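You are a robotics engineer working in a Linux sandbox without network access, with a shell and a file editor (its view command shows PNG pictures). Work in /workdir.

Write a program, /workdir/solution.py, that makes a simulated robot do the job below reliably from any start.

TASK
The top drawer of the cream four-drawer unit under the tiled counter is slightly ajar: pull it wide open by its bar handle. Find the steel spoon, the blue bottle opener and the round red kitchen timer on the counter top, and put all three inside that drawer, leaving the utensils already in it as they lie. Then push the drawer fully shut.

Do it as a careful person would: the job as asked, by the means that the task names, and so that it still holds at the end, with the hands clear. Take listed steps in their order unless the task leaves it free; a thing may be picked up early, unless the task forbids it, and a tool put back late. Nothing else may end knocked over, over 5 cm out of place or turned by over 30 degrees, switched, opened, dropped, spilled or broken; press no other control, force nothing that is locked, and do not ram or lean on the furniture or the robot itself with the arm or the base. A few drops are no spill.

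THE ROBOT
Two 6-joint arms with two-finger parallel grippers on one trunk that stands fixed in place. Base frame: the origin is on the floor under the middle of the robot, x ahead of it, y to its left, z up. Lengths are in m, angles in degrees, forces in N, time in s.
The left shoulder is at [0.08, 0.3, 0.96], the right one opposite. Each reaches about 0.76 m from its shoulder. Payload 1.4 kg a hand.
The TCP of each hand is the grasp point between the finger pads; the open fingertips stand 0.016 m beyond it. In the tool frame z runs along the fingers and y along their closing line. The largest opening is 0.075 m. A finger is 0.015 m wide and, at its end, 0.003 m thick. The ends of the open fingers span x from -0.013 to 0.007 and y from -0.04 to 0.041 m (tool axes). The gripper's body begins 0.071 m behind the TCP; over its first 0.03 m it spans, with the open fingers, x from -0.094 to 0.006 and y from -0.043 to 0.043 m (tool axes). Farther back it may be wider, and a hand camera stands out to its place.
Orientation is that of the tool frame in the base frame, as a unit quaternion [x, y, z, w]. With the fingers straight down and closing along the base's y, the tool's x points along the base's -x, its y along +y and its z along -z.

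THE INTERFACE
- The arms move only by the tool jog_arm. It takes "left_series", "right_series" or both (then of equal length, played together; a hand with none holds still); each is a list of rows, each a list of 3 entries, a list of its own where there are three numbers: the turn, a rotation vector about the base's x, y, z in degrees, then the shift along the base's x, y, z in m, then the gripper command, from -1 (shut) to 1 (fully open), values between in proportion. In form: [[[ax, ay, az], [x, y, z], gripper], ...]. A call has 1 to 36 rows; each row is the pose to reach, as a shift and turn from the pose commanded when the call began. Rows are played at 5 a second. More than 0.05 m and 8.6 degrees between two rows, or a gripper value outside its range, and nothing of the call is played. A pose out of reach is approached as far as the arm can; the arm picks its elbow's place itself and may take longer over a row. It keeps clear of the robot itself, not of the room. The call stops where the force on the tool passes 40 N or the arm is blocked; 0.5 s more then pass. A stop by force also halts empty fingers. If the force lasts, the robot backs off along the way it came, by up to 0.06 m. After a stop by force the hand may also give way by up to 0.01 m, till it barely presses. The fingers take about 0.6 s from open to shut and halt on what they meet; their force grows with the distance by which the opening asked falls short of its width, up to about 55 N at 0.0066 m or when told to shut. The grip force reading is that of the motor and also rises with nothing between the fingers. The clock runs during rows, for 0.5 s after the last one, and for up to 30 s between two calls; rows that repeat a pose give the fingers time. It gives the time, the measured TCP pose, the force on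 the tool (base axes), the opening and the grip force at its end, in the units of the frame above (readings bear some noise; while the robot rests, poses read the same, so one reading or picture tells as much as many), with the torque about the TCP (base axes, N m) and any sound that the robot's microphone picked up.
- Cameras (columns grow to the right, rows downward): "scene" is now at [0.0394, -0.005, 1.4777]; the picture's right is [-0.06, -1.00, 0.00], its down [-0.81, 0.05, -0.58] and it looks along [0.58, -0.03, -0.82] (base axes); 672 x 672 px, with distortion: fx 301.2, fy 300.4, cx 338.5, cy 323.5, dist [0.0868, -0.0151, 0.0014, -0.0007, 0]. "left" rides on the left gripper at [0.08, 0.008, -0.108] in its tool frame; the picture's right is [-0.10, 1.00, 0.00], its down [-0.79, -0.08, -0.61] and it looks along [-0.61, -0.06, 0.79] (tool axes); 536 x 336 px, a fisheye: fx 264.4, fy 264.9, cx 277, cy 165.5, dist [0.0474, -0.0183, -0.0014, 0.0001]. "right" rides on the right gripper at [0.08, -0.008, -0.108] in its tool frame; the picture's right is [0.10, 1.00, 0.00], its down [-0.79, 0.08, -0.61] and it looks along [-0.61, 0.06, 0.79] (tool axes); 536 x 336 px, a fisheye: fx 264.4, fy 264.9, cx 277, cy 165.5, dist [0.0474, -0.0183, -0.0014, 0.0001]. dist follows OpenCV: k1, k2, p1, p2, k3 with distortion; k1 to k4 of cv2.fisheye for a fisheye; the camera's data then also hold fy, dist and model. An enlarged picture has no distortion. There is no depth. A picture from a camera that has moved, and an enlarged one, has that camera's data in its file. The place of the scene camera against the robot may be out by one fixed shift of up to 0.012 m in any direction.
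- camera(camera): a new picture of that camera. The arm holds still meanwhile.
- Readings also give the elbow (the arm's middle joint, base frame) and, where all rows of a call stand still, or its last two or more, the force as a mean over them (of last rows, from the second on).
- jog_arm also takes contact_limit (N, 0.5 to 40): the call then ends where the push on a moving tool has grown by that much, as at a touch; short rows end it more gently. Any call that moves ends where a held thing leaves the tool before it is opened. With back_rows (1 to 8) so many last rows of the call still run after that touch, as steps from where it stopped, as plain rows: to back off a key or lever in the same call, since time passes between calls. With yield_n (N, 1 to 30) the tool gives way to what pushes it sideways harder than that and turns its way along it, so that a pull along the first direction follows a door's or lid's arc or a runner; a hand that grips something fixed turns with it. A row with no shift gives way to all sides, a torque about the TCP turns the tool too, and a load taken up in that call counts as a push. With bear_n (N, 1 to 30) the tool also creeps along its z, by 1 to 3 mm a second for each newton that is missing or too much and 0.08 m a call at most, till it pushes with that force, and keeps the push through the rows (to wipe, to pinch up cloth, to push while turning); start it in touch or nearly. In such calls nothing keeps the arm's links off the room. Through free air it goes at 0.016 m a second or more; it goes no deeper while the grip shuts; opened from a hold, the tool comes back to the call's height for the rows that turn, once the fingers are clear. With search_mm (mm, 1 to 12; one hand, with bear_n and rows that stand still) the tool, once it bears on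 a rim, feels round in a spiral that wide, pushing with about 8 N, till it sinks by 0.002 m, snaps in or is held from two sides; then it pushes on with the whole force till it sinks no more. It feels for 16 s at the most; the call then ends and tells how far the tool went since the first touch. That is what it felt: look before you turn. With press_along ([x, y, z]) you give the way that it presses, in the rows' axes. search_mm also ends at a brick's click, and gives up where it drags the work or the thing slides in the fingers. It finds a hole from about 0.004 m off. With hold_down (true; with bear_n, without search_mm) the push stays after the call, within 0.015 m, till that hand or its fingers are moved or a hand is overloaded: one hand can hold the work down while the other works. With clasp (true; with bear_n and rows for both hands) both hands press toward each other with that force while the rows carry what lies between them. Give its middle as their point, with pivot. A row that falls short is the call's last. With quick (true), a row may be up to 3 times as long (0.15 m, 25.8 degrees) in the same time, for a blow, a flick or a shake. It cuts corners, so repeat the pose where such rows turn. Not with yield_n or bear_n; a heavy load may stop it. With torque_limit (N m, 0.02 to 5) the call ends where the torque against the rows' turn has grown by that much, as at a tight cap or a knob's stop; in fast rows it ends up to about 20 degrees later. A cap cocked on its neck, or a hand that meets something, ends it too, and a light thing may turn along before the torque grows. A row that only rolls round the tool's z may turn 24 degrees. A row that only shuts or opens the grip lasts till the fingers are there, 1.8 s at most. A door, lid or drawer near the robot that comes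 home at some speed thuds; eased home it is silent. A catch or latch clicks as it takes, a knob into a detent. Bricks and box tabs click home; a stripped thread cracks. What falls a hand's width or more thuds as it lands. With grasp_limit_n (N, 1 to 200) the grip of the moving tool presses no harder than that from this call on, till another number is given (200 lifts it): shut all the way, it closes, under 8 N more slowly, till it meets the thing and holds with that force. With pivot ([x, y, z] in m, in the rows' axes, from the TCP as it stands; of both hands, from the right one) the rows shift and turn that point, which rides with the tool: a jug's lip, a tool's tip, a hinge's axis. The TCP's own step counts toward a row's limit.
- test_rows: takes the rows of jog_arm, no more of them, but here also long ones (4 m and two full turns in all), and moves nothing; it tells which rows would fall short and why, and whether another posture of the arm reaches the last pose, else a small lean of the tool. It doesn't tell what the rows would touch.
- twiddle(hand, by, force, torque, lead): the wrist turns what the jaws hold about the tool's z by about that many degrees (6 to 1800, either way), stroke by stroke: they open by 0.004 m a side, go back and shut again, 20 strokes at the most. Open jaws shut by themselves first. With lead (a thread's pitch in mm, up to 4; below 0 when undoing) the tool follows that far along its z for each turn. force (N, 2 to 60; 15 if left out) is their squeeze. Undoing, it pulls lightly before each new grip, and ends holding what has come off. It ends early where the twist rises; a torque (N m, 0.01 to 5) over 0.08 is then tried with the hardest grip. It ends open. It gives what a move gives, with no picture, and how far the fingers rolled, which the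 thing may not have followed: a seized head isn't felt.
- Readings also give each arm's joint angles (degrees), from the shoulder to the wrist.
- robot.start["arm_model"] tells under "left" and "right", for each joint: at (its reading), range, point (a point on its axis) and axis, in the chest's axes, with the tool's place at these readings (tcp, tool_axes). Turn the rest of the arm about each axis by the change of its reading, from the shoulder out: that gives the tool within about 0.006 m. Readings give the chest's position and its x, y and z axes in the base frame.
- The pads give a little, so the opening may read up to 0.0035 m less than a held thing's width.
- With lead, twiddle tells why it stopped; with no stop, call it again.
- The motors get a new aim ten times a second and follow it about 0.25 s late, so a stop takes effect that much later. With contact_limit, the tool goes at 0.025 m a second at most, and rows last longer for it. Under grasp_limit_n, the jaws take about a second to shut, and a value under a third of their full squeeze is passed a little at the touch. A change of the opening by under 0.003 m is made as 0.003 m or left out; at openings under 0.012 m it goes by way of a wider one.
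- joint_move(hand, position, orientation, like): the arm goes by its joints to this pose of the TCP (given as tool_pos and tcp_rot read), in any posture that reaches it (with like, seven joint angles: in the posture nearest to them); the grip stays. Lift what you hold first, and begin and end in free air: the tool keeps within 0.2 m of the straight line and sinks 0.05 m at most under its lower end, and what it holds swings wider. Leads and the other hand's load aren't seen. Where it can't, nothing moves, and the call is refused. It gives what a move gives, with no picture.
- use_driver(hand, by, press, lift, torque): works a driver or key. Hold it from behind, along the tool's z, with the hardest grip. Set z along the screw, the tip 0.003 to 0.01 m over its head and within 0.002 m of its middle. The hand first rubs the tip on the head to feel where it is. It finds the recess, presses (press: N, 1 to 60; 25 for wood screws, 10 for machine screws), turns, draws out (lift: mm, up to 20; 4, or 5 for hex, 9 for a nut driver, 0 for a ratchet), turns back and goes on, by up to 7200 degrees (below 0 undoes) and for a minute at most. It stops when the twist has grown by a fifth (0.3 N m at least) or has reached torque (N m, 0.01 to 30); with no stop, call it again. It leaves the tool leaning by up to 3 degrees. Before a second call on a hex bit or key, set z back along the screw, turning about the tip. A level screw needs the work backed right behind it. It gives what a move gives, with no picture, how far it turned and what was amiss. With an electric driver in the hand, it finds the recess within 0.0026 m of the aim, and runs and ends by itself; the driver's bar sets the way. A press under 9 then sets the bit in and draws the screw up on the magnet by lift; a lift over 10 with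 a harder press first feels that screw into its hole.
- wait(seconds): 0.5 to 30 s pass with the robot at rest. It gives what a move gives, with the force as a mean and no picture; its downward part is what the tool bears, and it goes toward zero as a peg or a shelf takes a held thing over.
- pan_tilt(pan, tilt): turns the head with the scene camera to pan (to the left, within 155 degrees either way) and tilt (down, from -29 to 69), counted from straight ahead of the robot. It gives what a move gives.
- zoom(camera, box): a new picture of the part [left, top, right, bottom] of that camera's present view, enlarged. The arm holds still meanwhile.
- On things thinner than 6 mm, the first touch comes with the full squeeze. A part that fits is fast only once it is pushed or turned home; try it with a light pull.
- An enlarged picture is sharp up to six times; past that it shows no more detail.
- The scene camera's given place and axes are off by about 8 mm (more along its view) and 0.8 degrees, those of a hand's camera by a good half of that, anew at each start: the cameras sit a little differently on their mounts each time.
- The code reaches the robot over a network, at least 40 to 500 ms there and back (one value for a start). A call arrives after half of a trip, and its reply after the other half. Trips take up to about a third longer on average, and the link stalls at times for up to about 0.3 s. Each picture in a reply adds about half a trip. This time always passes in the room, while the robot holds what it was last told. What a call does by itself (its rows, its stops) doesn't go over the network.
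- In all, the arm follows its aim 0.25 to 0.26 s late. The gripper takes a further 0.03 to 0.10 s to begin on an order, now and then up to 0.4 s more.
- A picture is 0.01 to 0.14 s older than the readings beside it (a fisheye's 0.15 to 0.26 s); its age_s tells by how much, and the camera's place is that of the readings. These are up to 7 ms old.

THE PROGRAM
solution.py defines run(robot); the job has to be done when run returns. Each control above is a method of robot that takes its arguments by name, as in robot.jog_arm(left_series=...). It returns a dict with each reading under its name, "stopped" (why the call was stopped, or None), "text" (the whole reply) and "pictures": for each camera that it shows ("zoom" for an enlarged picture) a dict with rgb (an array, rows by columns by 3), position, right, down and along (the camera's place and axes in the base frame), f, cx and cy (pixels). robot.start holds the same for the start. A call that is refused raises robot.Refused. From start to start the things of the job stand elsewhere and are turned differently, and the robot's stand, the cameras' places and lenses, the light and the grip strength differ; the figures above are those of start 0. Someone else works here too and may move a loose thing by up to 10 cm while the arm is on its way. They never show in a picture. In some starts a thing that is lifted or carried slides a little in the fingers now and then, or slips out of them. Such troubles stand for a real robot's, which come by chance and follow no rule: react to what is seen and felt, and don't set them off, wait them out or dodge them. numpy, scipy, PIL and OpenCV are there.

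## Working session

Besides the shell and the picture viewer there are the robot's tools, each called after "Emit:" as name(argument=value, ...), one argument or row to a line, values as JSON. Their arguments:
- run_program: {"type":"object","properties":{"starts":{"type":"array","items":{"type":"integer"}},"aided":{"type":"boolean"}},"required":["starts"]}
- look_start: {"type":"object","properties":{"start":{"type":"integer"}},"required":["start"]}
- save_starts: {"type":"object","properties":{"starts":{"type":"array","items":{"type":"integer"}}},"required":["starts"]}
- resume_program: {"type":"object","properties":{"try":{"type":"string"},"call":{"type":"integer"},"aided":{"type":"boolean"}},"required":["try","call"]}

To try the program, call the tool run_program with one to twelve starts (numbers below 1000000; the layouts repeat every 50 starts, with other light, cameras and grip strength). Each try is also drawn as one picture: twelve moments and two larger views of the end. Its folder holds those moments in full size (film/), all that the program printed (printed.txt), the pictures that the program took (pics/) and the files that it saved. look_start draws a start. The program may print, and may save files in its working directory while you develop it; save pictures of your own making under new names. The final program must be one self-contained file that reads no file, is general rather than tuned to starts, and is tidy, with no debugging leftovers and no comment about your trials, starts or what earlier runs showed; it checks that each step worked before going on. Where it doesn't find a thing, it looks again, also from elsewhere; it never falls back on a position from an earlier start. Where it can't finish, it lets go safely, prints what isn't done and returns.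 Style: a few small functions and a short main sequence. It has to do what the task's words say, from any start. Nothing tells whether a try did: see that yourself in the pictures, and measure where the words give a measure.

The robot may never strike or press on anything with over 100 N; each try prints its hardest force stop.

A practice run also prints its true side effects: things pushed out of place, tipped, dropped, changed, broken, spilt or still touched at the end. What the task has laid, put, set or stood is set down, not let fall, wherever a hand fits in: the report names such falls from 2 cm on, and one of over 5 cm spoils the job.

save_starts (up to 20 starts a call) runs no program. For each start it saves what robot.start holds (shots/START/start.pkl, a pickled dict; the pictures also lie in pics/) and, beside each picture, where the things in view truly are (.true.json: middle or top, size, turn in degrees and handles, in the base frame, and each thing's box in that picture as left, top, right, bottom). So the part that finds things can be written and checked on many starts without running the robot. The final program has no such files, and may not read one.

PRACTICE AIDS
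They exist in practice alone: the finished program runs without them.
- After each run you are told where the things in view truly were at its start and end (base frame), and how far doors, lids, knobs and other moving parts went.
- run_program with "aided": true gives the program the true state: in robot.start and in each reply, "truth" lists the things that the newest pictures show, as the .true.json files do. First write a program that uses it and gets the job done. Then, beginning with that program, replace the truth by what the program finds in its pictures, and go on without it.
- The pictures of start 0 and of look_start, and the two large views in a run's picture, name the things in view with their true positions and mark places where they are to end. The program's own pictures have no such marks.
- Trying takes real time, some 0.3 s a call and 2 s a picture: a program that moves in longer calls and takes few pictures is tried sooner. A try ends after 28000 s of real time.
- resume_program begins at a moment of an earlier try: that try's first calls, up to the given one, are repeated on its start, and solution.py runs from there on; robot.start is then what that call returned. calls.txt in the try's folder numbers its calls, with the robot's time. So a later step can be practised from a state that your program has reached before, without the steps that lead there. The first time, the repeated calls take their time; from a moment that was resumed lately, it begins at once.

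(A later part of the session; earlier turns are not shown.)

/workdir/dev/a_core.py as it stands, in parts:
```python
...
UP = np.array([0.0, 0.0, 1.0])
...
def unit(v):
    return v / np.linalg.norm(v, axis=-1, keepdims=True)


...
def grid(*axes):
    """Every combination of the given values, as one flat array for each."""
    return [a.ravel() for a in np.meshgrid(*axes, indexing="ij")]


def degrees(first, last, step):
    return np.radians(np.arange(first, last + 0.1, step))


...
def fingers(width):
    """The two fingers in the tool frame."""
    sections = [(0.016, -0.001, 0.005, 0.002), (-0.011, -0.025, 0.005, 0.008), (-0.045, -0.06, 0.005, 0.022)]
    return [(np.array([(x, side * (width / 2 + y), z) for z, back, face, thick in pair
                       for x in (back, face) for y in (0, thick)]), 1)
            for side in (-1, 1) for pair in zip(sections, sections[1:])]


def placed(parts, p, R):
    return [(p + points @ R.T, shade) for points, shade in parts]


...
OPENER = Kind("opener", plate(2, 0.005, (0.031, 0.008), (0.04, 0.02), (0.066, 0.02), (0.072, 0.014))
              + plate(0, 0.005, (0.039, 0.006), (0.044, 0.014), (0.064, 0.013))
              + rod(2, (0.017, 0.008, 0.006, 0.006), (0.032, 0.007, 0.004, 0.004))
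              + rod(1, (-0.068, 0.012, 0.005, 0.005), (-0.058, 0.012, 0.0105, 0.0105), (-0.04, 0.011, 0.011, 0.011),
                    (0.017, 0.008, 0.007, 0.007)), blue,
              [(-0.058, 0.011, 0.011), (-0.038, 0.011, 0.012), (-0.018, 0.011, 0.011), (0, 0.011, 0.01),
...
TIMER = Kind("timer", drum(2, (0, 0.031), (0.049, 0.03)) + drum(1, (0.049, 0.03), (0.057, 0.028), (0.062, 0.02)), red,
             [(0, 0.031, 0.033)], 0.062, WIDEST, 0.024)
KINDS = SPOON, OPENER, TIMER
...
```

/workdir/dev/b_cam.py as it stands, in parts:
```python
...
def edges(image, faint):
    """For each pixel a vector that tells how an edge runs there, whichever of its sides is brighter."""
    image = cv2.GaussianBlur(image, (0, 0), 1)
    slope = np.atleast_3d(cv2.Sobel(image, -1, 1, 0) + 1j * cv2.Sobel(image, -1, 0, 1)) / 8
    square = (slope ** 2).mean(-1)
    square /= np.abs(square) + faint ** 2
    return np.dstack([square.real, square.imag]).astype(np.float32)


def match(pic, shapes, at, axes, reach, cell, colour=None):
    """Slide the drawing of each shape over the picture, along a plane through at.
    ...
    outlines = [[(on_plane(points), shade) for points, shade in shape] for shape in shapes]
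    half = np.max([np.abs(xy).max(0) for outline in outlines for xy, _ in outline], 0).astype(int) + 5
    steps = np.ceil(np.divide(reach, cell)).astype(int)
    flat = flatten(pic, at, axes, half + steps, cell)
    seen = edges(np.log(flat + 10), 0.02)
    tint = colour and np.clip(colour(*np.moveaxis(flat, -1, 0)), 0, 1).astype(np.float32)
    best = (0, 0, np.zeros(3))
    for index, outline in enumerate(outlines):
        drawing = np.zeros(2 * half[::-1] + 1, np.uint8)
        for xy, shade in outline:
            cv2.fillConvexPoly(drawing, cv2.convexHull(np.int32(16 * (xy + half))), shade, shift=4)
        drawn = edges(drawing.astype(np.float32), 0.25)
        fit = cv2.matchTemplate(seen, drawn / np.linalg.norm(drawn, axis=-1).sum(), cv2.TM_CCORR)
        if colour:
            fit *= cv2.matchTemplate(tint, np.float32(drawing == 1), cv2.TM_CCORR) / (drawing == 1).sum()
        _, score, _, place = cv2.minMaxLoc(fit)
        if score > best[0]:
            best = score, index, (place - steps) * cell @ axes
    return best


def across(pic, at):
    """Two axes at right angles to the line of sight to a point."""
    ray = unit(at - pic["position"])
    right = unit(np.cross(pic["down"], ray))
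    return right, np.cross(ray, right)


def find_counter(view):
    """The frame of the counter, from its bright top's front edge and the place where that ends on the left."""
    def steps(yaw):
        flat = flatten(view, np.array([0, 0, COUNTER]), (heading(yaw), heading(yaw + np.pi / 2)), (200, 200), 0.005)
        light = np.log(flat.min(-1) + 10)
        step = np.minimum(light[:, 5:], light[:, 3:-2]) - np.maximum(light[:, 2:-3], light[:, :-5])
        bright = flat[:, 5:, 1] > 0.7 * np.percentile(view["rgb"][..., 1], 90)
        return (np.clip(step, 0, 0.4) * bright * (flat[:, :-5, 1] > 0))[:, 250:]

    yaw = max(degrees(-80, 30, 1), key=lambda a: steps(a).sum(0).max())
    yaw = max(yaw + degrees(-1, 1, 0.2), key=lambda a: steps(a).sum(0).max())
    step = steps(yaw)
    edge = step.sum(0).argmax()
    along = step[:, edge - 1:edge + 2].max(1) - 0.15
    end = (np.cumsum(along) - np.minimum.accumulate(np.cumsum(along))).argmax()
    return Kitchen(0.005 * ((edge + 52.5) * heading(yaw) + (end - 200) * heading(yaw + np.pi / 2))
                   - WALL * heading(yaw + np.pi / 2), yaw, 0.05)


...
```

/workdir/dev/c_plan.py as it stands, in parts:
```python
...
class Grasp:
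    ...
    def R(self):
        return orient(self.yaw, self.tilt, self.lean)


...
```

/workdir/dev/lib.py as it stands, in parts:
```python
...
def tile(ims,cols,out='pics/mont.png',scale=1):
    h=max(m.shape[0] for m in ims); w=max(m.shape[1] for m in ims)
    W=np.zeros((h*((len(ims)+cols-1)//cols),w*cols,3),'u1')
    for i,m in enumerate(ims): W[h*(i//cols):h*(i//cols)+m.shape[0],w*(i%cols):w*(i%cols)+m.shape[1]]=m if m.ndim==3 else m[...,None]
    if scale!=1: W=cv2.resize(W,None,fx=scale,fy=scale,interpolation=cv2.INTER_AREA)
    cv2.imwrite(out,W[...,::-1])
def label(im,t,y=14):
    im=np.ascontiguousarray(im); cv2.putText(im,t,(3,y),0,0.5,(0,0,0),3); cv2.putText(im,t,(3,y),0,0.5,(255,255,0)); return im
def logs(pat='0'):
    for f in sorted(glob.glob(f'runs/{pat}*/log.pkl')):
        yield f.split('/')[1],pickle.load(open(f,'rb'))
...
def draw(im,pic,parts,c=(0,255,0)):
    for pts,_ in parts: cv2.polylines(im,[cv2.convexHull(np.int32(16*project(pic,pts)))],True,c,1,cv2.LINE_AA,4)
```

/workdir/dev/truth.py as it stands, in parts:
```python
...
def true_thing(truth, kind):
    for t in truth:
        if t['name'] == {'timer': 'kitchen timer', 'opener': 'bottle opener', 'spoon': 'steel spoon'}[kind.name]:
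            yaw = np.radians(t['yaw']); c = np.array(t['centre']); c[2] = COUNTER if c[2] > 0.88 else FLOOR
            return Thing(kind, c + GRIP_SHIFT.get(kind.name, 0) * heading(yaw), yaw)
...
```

View /workdir/pics/mont.png

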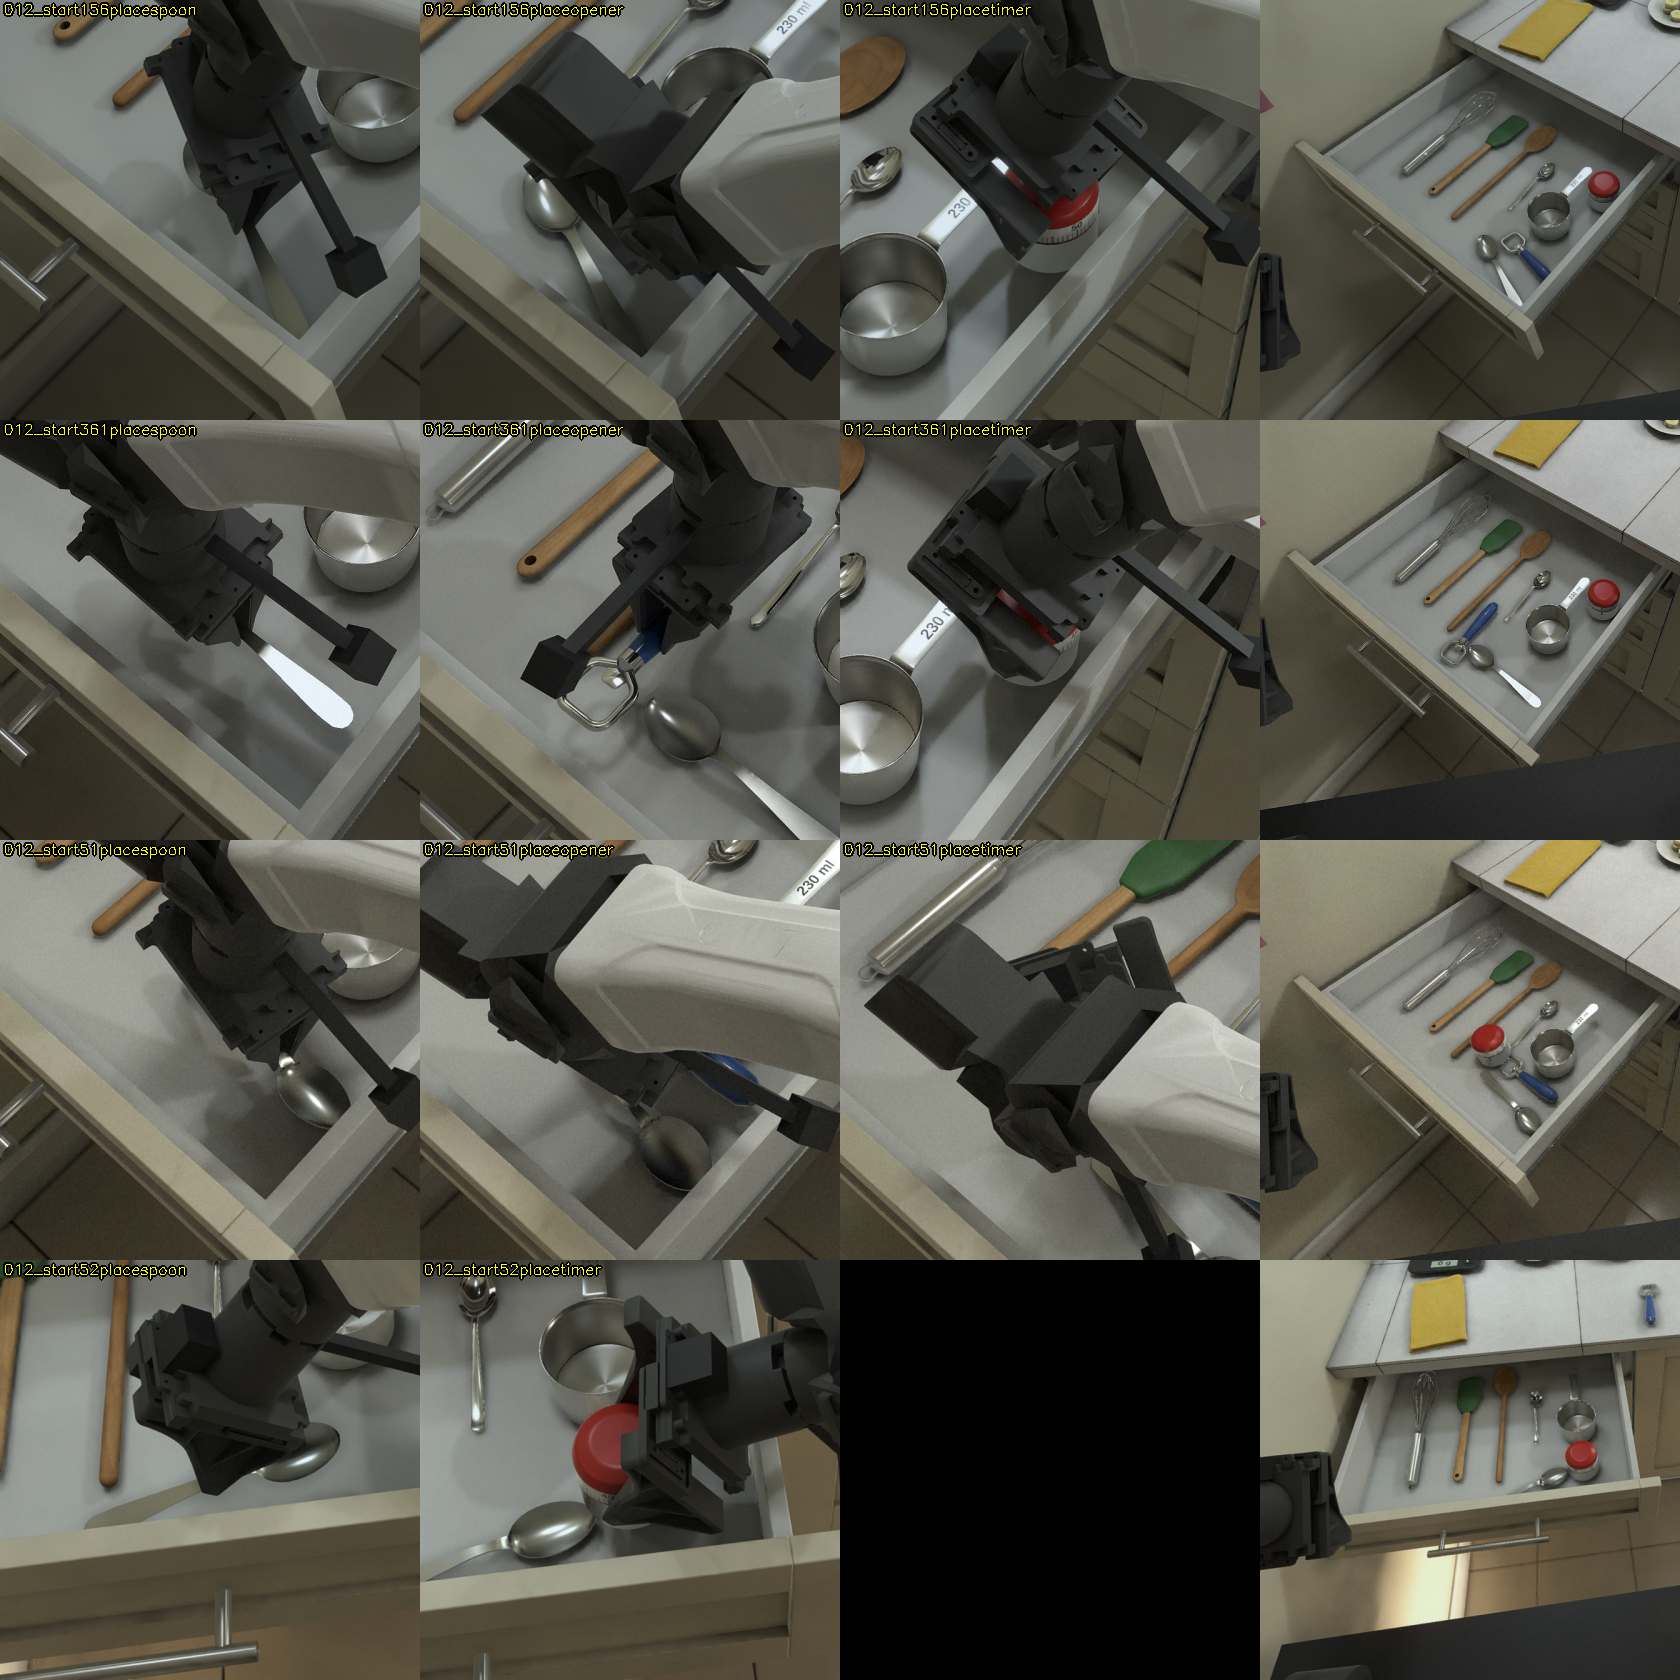

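```bash
cd /workdir; cat > dev/g5.py <<'EOF'
exec(open('dev/lib.py').read())
ims=[]
for n,L in logs('012'):
    for e in L:
        if re.match('placeH',e['tag']): ims.append(label(e['pic']['rgb'].copy(),n+e['tag']))
tile(ims,3)
EOF
python3 dev/g5.py
```

```text
(no output)
```

View /workdir/pics/mont.png

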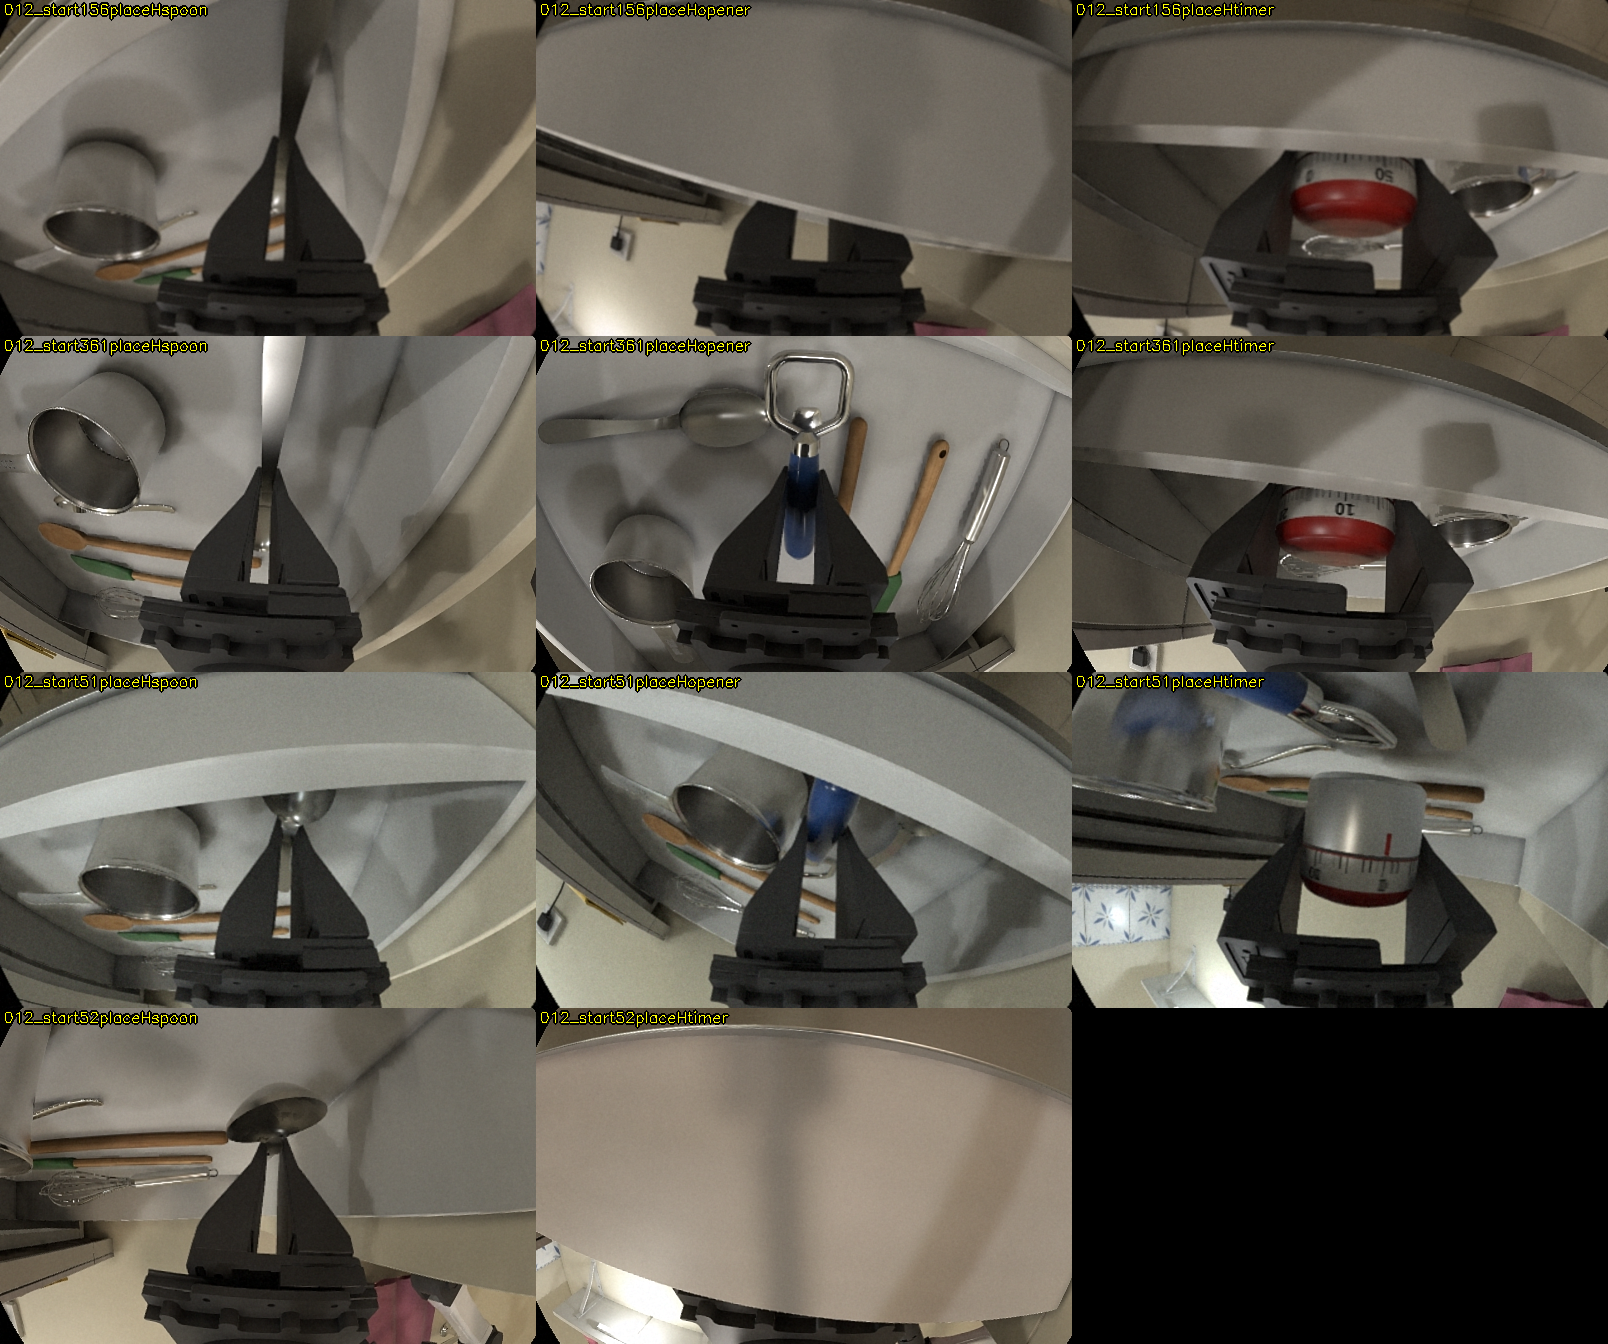

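```bash
cd /workdir; python3 - <<'EOF'
s=open('dev/b_cam.py').read()
a=s.index('def across'); b=s.index('def find_counter')
s=s[:a]+'''def locate(pic, parts, at, reach, colour=None, deep=1):
    """Fit a shape close to where it is expected. Returns the fit, and how far off its point at is seen."""
    ray = unit(at - pic["position"])
    right = unit(np.cross(pic["down"], ray))
    axes = np.array([right, np.cross(ray, right), ray])
    parts, seen = placed(parts, -at, np.eye(3)), at
    nudges = np.r_[np.zeros((1, 4)), np.eye(4), -np.eye(4)] * [0.06, 0.06, 0.05, 0.007 * deep]
    first = np.array(grid([0], [0], [-0.1, 0, 0.1], np.unique(deep * np.linspace(-0.02, 0.02, 5)))).T
    for moves, near, cell in [(first, reach, 0.0012)] + [(size * nudges, 0.006, 0.0007) for size in (1, 1, 1, 0.5, 0.5, 0.5)]:
        turns = Rotation.from_rotvec(moves[:, :3] @ axes).as_matrix()
        shapes = [placed(parts, seen + move[3] * ray, turn) for move, turn in zip(moves, turns)]
        fit, index, shift = match(pic, shapes, seen, axes[:2], (near, near), cell, colour)
        parts, seen = placed(parts, 0, turns[index]), seen + shift + moves[index, 3] * ray
    return fit, seen - at


def shifted(pic, shift):
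    return {**pic, "position": pic["position"] - shift}


def finger_error(pic, p, R, width, reach):
    """How far off a picture shows the fingertips from where they are read; None if it does not show them."""
    fit, shift = locate(pic, placed(fingers(width), p, R), p + 0.016 * R[:, 2], reach, dark, deep=0)
    return shift if fit > 0.25 else None


'''+s[b:]
open('dev/b_cam.py','w').write(s)
EOF
cat > dev/t5.py <<'EOF'
exec(open('dev/lib.py').read())
ims=[]
for n,L in logs(sys.argv[1]):
    for e in L:
        if re.match('h[123]',e['tag']):
            kind=[k for k in KINDS if k.name==e['tag'][2:]][0]; t=true_thing(e['truth'],kind)
            if t is None: continue
            t0=time.time(); f0,sh=locate(e['pic'],placed(fingers(e['w']),e['p'],e['R']),e['p']+0.016*e['R'][:,2],0.014,dark,0); pic=shifted(e['pic'],sh)
            at=t.at+kind.grip_height*UP; fit,s2=locate(pic,t.parts(),at,0.035,kind.colour)
            print(n,e['tag'].ljust(9),round(f0,2),(sh@e['R']*1e3).round(),round(fit,2),'arm err base',(-s2*1e3).round(),'tool',(-s2@e['R']*1e3).round(),round(time.time()-t0,1))
            if kind is OPENER:
                im=pic['rgb'].copy(); draw(im,pic,placed(t.parts(),s2,np.eye(3))); ims.append(cv2.resize(im[:220,150:390],None,fx=1.6,fy=1.6))
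tile(ims,5)
EOF
python3 dev/t5.py 012
```

```text
012_start156 h1spoon   0.51 [-1.  3. -1.] 0.58 arm err base [-16.  17.  15.] tool [ 19.  -1. -21.] 0.8
012_start156 h2spoon   0.51 [-1.  3. -1.] 0.59 arm err base [-12.  15.   8.] tool [ 17.  -0. -13.] 0.9
012_start156 h3spoon   0.51 [-1.  3. -1.] 0.54 arm err base [-12.  16.   7.] tool [ 17.   1. -13.] 0.9
012_start156 h1opener  0.47 [-1.  1. -1.] 0.29 arm err base [-21.  -0.  10.] tool [ 10.  -2. -21.] 0.7
012_start156 h2opener  0.5 [-1.  2. -1.] 0.28 arm err base [-19.   3.   7.] tool [ 10.   1. -17.] 0.7
012_start156 h3opener  0.49 [-1.  1. -1.] 0.35 arm err base [-16.   0.  15.] tool [  2.  -2. -22.] 0.7
012_start156 h1timer   0.55 [-1.  1. -1.] 0.53 arm err base [-9. -6.  8.] tool [  6.  -2. -11.] 0.8
012_start156 h2timer   0.55 [-2.  1. -1.] 0.5 arm err base [-8. -7.  8.] tool [  6.  -4. -11.] 0.8
012_start156 h3timer   0.54 [-0.  2. -0.] 0.45 arm err base [-8. -5.  3.] tool [ 8. -2. -7.] 0.8
012_start361 h1spoon   0.49 [ 1. -7.  1.] 0.57 arm err base [-23.  -1.  21.] tool [ 19.  -2. -24.] 0.8
012_start361 h2spoon   0.51 [-0. -8.  0.] 0.47 arm err base [-13.   4. -25.] tool [18.  3. 23.] 0.8
012_start361 h3spoon   0.5 [ 1. -7.  1.] 0.37 arm err base [-29. -18.  -5.] tool [ 28. -20.  -0.] 0.8
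012_start361 h1opener  0.46 [ 1. -5.  1.] 0.45 arm err base [-9.  6. 13.] tool [  9.   1. -14.] 0.8
012_start361 h2opener  0.47 [ 0. -6.  0.] 0.43 arm err base [-10.   6.  13.] tool [ 10.  -0. -14.] 0.8
012_start361 h3opener  0.48 [ 1. -5.  1.] 0.3 arm err base [-11.   6.  12.] tool [ 11.  -1. -13.] 0.8
012_start361 h1timer   0.4 [-2. -8. -0.] 0.61 arm err base [-12.  -6.  10.] tool [  7.  -1. -15.] 0.9
012_start361 h2timer   0.4 [-1. -8. -0.] 0.56 arm err base [-12.  -6.  10.] tool [  7.  -2. -15.] 0.9
012_start361 h3timer   0.4 [-2. -8. -1.] 0.55 arm err base [-13.  -6.  17.] tool [  5.  -2. -22.] 0.9
012_start51 h1spoon   0.49 [-5.  6. -4.] 0.6 arm err base [-19.  16.   2.] tool [ 21.  -7. -11.] 0.8
012_start51 h2spoon   0.49 [-5.  7. -3.] 0.64 arm err base [-13.  16.   0.] tool [19. -3. -8.] 0.8
012_start51 h3spoon   0.48 [-5.  7. -3.] 0.7 arm err base [-12.  15.   1.] tool [18. -2. -8.] 0.8
012_start51 h1opener  0.4 [-5.  5. -4.] 0.4 arm err base [-30.  -1.   7.] tool [ 23. -10. -18.] 0.8
012_start51 h2opener  0.39 [-6.  5. -4.] 0.37 arm err base [-26.  -4.   6.] tool [ 20. -11. -14.] 0.8
012_start51 h3opener  0.41 [-5.  6. -4.] 0.37 arm err base [-21.   0.   4.] tool [ 18.  -6. -12.] 0.8
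012_start51 h1timer   0.43 [-8.  5. -5.] 0.36 arm err base [-25.   2. -13.] tool [ 23. -11. -13.] 0.9
012_start51 h2timer   0.43 [-7.  4. -5.] 0.27 arm err base [-24.   2. -16.] tool [ 25. -10. -11.] 0.9
012_start51 h3timer   0.43 [-8. 11. -6.] 0.14 arm err base [-15.   6. -10.] tool [17. -3. -9.] 0.9
012_start52 h1spoon   0.48 [ 5. -2.  3.] 0.45 arm err base [-12.  -3.   4.] tool [  6.  -1. -12.] 0.7
012_start52 h2spoon   0.49 [ 6. -2.  4.] 0.37 arm err base [-2. -2.  3.] tool [-1. -2. -4.] 0.7
012_start52 h3spoon   0.47 [ 3. -2.  2.] 0.56 arm err base [-13.  -1.   3.] tool [  7.  -0. -11.] 0.7
012_start52 h1opener  0.44 [ 3. -1.  2.] 0.16 arm err base [-29.  10.  17.] tool [ 11.   9. -32.] 0.7
012_start52 h1timer   0.49 [ 3. -2.  2.] 0.29 arm err base [-14. -10.   1.] tool [  7.   1. -16.] 0.8
012_start52 h2timer   0.47 [ 3. -2.  2.] 0.25 arm err base [-10.  -4.   3.] tool [  1.   4. -11.] 0.8
012_start52 h3timer   0.48 [ 2. -2.  1.] 0.15 arm err base [-10.  -4.   2.] tool [  3.   3. -11.] 0.8
```

View /workdir/pics/mont.png

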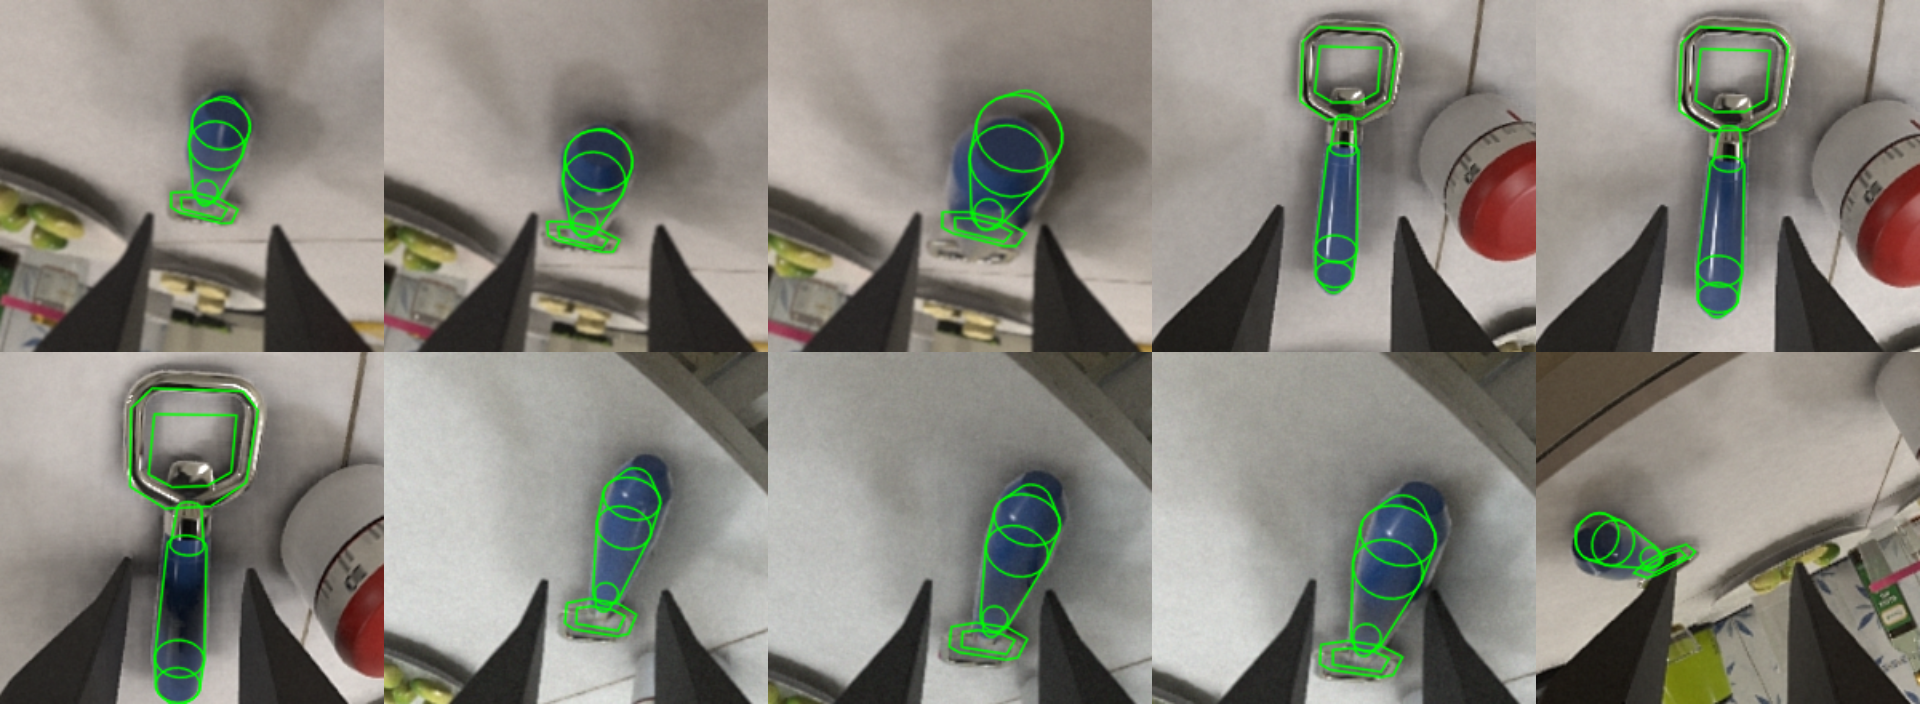

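```bash
cd /workdir; python3 - <<'EOF'
s=open('dev/b_cam.py').read()
s=s.replace("    square /= np.abs(square) + faint ** 2\n","    square /= ndimage.maximum_filter(np.abs(square), 5) + faint ** 2\n")
s=s.replace('''        drawing = np.zeros(2 * half[::-1] + 1, np.uint8)
        for xy, shade in outline:
            cv2.fillConvexPoly(drawing, cv2.convexHull(np.int32(16 * (xy + half))), shade, shift=4)
        drawn = edges(drawing.astype(np.float32), 0.25)
''','''        fine = np.zeros(6 * half[::-1] + 3, np.float32)
        for xy, shade in outline:
            cv2.fillConvexPoly(fine, cv2.convexHull(np.int32(48 * (xy + half) + 16)), shade, shift=4)
        drawing = cv2.resize(fine, None, fx=1 / 3, fy=1 / 3, interpolation=cv2.INTER_AREA)
        drawn = edges(drawing, 0.1)
''')
s=s.replace('''            fit *= cv2.matchTemplate(tint, np.float32(drawing == 1), cv2.TM_CCORR) / (drawing == 1).sum()
''','''            tinted = np.float32(np.abs(drawing - 1) < 0.01)
            fit *= np.minimum(cv2.matchTemplate(tint, tinted / tinted.sum(), cv2.TM_CCORR) / 0.6, 1)
''')
open('dev/b_cam.py','w').write(s)
s=open('dev/t5.py').read()
s=s.replace("print(n,e['tag'].ljust(9),round(f0,2),(sh@e['R']*1e3).round(),round(fit,2),'arm err base',(-s2*1e3).round(),'tool',(-s2@e['R']*1e3).round(),round(time.time()-t0,1))",
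"ray=unit(at-pic['position']); OUT.setdefault((kind.name,n),[]).append(f\"{fit:.2f} d{s2@ray*1e3:4.0f} y{-s2@e['R'][:,1]*1e3:4.0f} x{-s2@np.cross(e['R'][:,1],ray)*1e3:4.0f} t{np.degrees(np.arccos(-e['R'][2,2])):.0f}\")").replace("ims=[]","ims=[];OUT={}").replace("if kind is OPENER","if kind.name==sys.argv[2] and e['tag'][1]=='1'")
s+="for k in sorted(OUT): print(k[0].ljust(6),k[1].ljust(12),' | '.join(OUT[k]))\n"
open('dev/t5.py','w').write(s)
EOF
python3 dev/t5.py 01 opener
```

```text
opener 010_start52  0.33 d  38 y  -0 x  -2 t60
opener 010_start53  0.39 d -17 y -10 x   5 t22
opener 011_start105 0.25 d -20 y  -3 x   1 t31
opener 011_start156 0.31 d  16 y   0 x   1 t45
opener 011_start207 0.29 d   7 y  -2 x -11 t20
opener 011_start258 0.18 d   3 y  -0 x   2 t31
opener 011_start310 0.22 d  20 y  -1 x  -2 t35
opener 011_start361 0.36 d  20 y  -1 x  -0 t22
opener 012_start156 0.32 d  16 y  -2 x   1 t41 | 0.32 d  17 y   3 x  -0 t41 | 0.30 d  10 y  -0 x   7 t42
opener 012_start361 0.33 d  10 y  -0 x   1 t16 | 0.33 d  10 y   0 x  -1 t15 | 0.36 d  20 y  -1 x  -1 t16
opener 012_start51  0.35 d  27 y  -7 x   9 t26 | 0.28 d  -4 y   1 x   8 t25 | 0.27 d   3 y  -8 x   8 t25
opener 012_start52  0.17 d  38 y  11 x  -8 t52
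spoon  010_start52  0.27 d  -3 y   3 x  -5 t45
spoon  010_start53  0.27 d  34 y  -2 x   6 t21
spoon  011_start105 0.30 d  -3 y  10 x  39 t18
spoon  011_start156 0.36 d  27 y  -1 x   8 t16
spoon  011_start207 0.33 d -24 y -12 x   2 t10
spoon  011_start258 0.37 d   0 y   1 x   2 t12
spoon  011_start310 0.33 d -10 y  -4 x   4 t15
spoon  011_start361 0.31 d   0 y   4 x  23 t10
spoon  012_start156 0.35 d  27 y  -1 x   6 t16 | 0.37 d  13 y   0 x   6 t15 | 0.35 d  24 y   1 x  -1 t17
spoon  012_start361 0.34 d  34 y  -2 x   4 t10 | 0.31 d  -4 y   3 x  21 t10 | 0.27 d  34 y -15 x   0 t11
spoon  012_start51  0.41 d  -3 y  -5 x  13 t22 | 0.38 d  10 y  -6 x  13 t22 | 0.42 d  20 y  -5 x  11 t23
spoon  012_start52  0.32 d  10 y  -1 x  -2 t46 | 0.22 d  10 y  -1 x  -7 t46 | 0.25 d  20 y  -1 x  -4 t47
timer  010_start52  0.30 d  10 y   3 x   0 t64
timer  010_start53  0.44 d -17 y   8 x  26 t48
timer  011_start105 0.51 d  -4 y  -1 x   8 t40
timer  011_start156 0.52 d  10 y   0 x  -1 t24
timer  011_start207 0.52 d  -0 y  -3 x  -4 t16
timer  011_start258 0.50 d   6 y   4 x   1 t16
timer  011_start361 0.46 d  16 y   4 x  -0 t28
timer  012_start156 0.50 d  10 y  -2 x   1 t24 | 0.49 d  10 y  -3 x   0 t24 | 0.45 d  10 y  -2 x   2 t24
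timer  012_start361 0.47 d  16 y   2 x   0 t28 | 0.44 d  16 y   1 x   0 t28 | 0.44 d  10 y   3 x  -3 t28
timer  012_start51  0.34 d  17 y -12 x  19 t60 | 0.29 d  16 y  -3 x  18 t60 | 0.16 d  17 y  -3 x  11 t61
timer  012_start52  0.31 d  10 y  -1 x   0 t64 | 0.26 d  10 y   5 x  -2 t64 | 0.16 d  10 y   1 x  -4 t64
```

View /workdir/pics/mont.png

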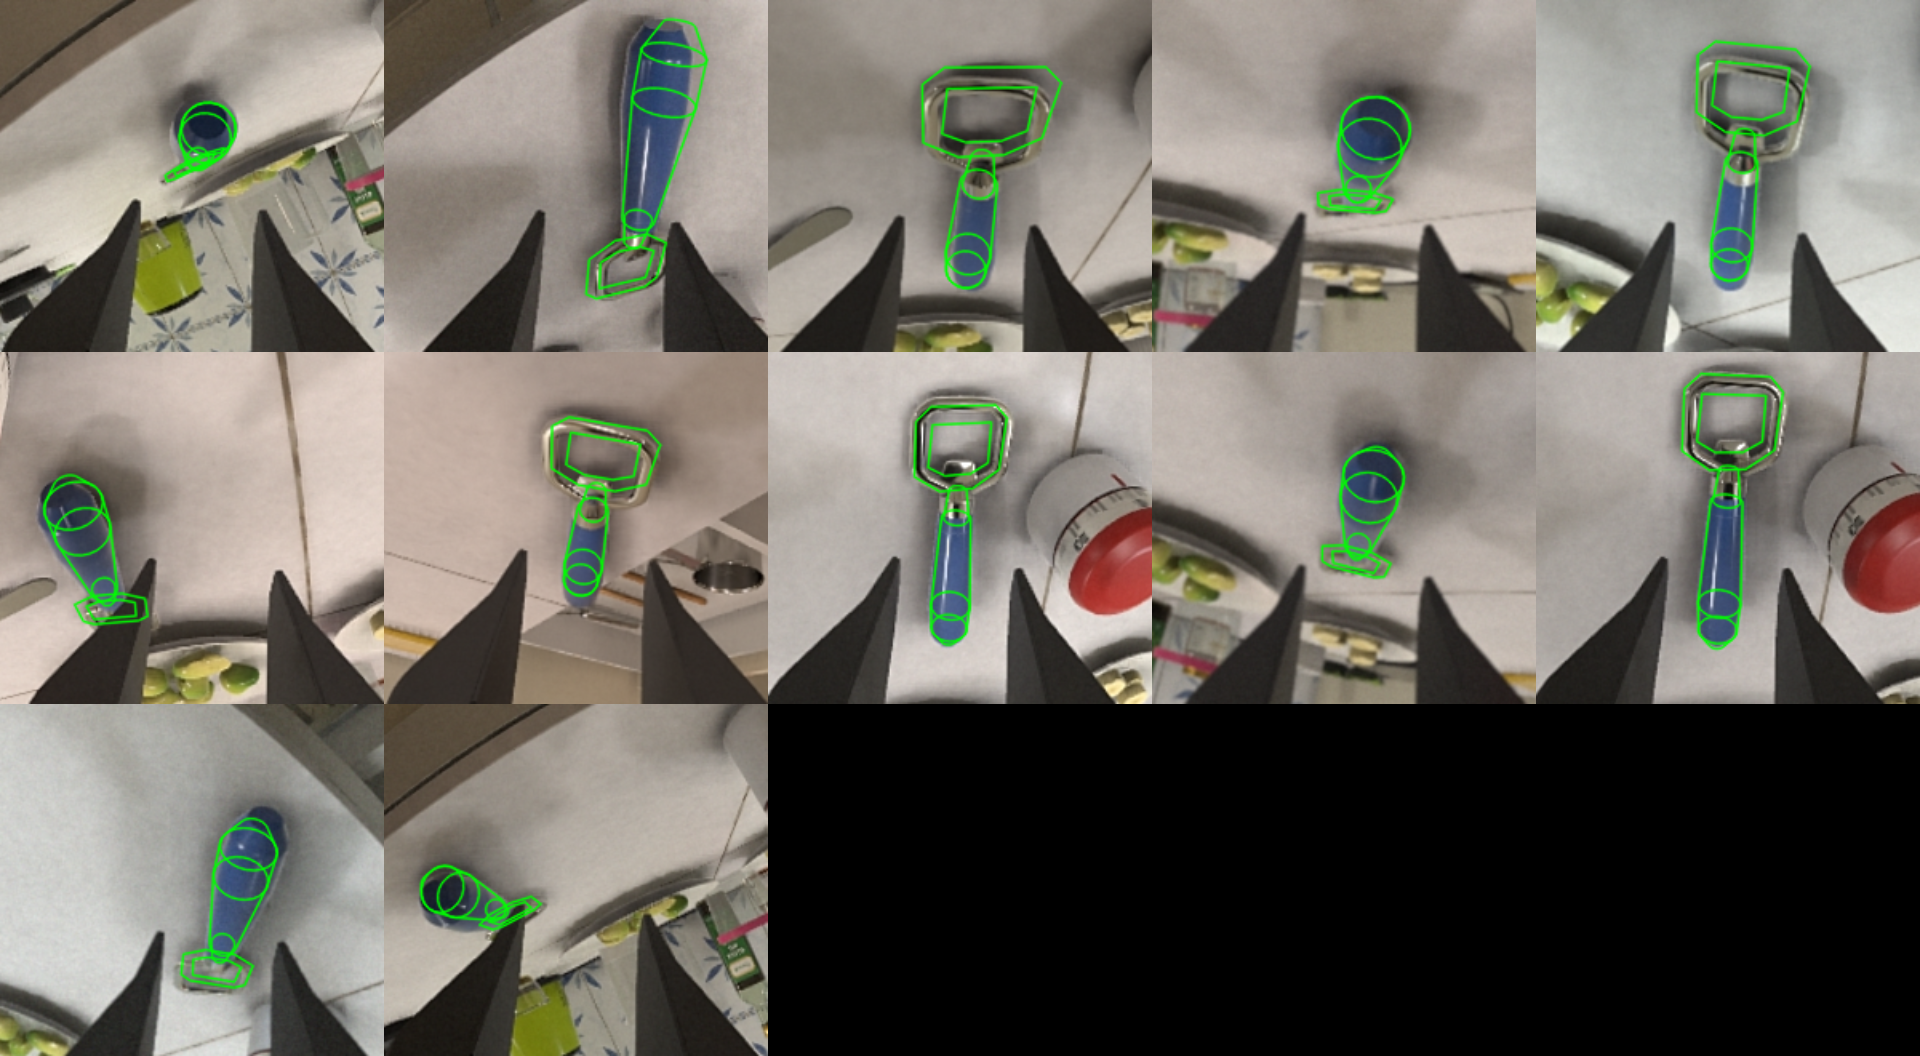

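```bash
cd /workdir; python3 - <<'EOF'
s=open('dev/b_cam.py').read()
s=s.replace("    square /= ndimage.maximum_filter(np.abs(square), 5) + faint ** 2\n","    square /= np.abs(square) + faint ** 2\n")
s=s.replace("drawn = edges(drawing, 0.1)","drawn = edges(drawing, 0.3)")
s=s.replace('''            tinted = np.float32(np.abs(drawing - 1) < 0.01)
            fit *= np.minimum(cv2.matchTemplate(tint, tinted / tinted.sum(), cv2.TM_CCORR) / 0.6, 1)
''','''            inside = cv2.resize(np.float32(fine == 1), None, fx=1 / 3, fy=1 / 3, interpolation=cv2.INTER_AREA)
            rim = cv2.dilate(inside, np.ones((9, 9))) - inside
            fit *= cv2.matchTemplate(tint, inside / inside.sum() - (colour is not grey) * rim / rim.sum(), cv2.TM_CCORR)
''')
a=s.index('def locate'); b=s.index('def shifted')
s=s[:a]+'''def locate(pic, parts, at, reach, colour=None, depths=(-0.012, 0, 0.012)):
    """Fit a shape close to where it is expected. Returns the fit, and how far off its point at is seen."""
    ray = unit(at - pic["position"])
    right = unit(np.cross(pic["down"], ray))
    axes = np.array([right, np.cross(ray, right), ray])
    moves = np.array(grid([-0.08, 0, 0.08], [0], [-0.08, 0, 0.08], depths)).T
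    turns = Rotation.from_rotvec(moves[:, :3] @ axes).as_matrix()
    shapes = [placed(placed(parts, -at, np.eye(3)), at + move[3] * ray, turn) for move, turn in zip(moves, turns)]
    fit, index, shift = match(pic, shapes, at, axes[:2], (reach, reach), 0.001, colour)
    return fit, shift * (1 + moves[index, 3] / np.linalg.norm(at - pic["position"])) + moves[index, 3] * ray


'''+s[b:]
s=s.replace("dark, deep=0)","dark, [0])")
open('dev/b_cam.py','w').write(s)
s=open('dev/t5.py').read()
s=s.replace("0.014,dark,0)","0.014,dark,[0])").replace("0.035,kind.colour)","0.035,kind.colour,*([np.arange(-0.024,0.025,0.004)] if kind is TIMER else []))")
open('dev/t5.py','w').write(s)
EOF
python3 dev/t5.py 01 spoon
```

```text
opener 010_start52  0.30 d  12 y   0 x   4 t60
opener 010_start53  0.44 d -12 y  -9 x  10 t22
opener 011_start105 0.27 d  12 y  -7 x   8 t31
opener 011_start156 0.28 d  12 y   1 x   2 t45
opener 011_start207 0.30 d -12 y  -0 x  -1 t20
opener 011_start258 0.13 d  12 y   3 x   3 t31
opener 011_start310 0.17 d  12 y  -1 x   5 t35
opener 011_start361 0.42 d  12 y   2 x   7 t22
opener 012_start156 0.25 d  12 y  -1 x   3 t41 | 0.27 d  12 y   2 x   0 t41 | 0.32 d  12 y   4 x  -5 t42
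opener 012_start361 0.42 d  12 y   3 x   0 t16 | 0.40 d  -0 y   2 x   4 t15 | 0.27 d  12 y   2 x   4 t16
opener 012_start51  0.32 d  12 y  -9 x  11 t26 | 0.30 d  12 y  -9 x   9 t25 | 0.25 d  12 y -11 x   2 t25
opener 012_start52  0.13 d  12 y   2 x  -2 t52
spoon  010_start52  0.50 d  12 y   2 x -15 t45
spoon  010_start53  0.41 d  12 y   5 x  10 t21
spoon  011_start105 0.47 d  12 y  -4 x  23 t18
spoon  011_start156 0.52 d  12 y   0 x  10 t16
spoon  011_start207 0.54 d -12 y  -4 x  -0 t10
spoon  011_start258 0.59 d -12 y   3 x  10 t12
spoon  011_start310 0.50 d -12 y  -1 x  12 t15
spoon  011_start361 0.46 d  -0 y   5 x  36 t10
spoon  012_start156 0.50 d  12 y  -1 x   7 t16 | 0.60 d  12 y   0 x  10 t15 | 0.44 d  12 y   2 x   9 t17
spoon  012_start361 0.44 d  12 y   1 x   9 t10 | 0.49 d  -0 y   5 x  35 t10 | 0.44 d  12 y   6 x  30 t11
spoon  012_start51  0.64 d   0 y  -3 x  13 t22 | 0.69 d   0 y   0 x  11 t22 | 0.67 d  12 y  -4 x  10 t23
spoon  012_start52  0.46 d  -0 y  -1 x  -1 t46 | 0.43 d  12 y  -2 x  -4 t46 | 0.46 d  12 y  18 x -37 t47
timer  010_start52  0.30 d   8 y   5 x  -2 t64
timer  010_start53  0.50 d -16 y   8 x  25 t48
timer  011_start105 0.53 d  -8 y   1 x  10 t40
timer  011_start156 0.52 d  -0 y   1 x   0 t24
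timer  011_start207 0.62 d   0 y  -4 x  -5 t16
timer  011_start258 0.64 d  -0 y   6 x  -0 t16
timer  011_start361 0.53 d  16 y  -0 x  -1 t28
timer  012_start156 0.53 d   0 y  -1 x   2 t24 | 0.50 d   4 y  -2 x   1 t24 | 0.50 d   4 y  -1 x  -2 t24
timer  012_start361 0.55 d   4 y  -1 x   1 t28 | 0.52 d   8 y   2 x   2 t28 | 0.46 d   8 y   4 x  -1 t28
timer  012_start51  0.36 d   8 y -13 x  12 t60 | 0.28 d  24 y -14 x  17 t60 | 0.16 d  16 y -12 x  13 t61
timer  012_start52  0.31 d  12 y   1 x  -2 t64 | 0.26 d  12 y   4 x  -3 t64 | 0.13 d  12 y   3 x  -3 t64
```

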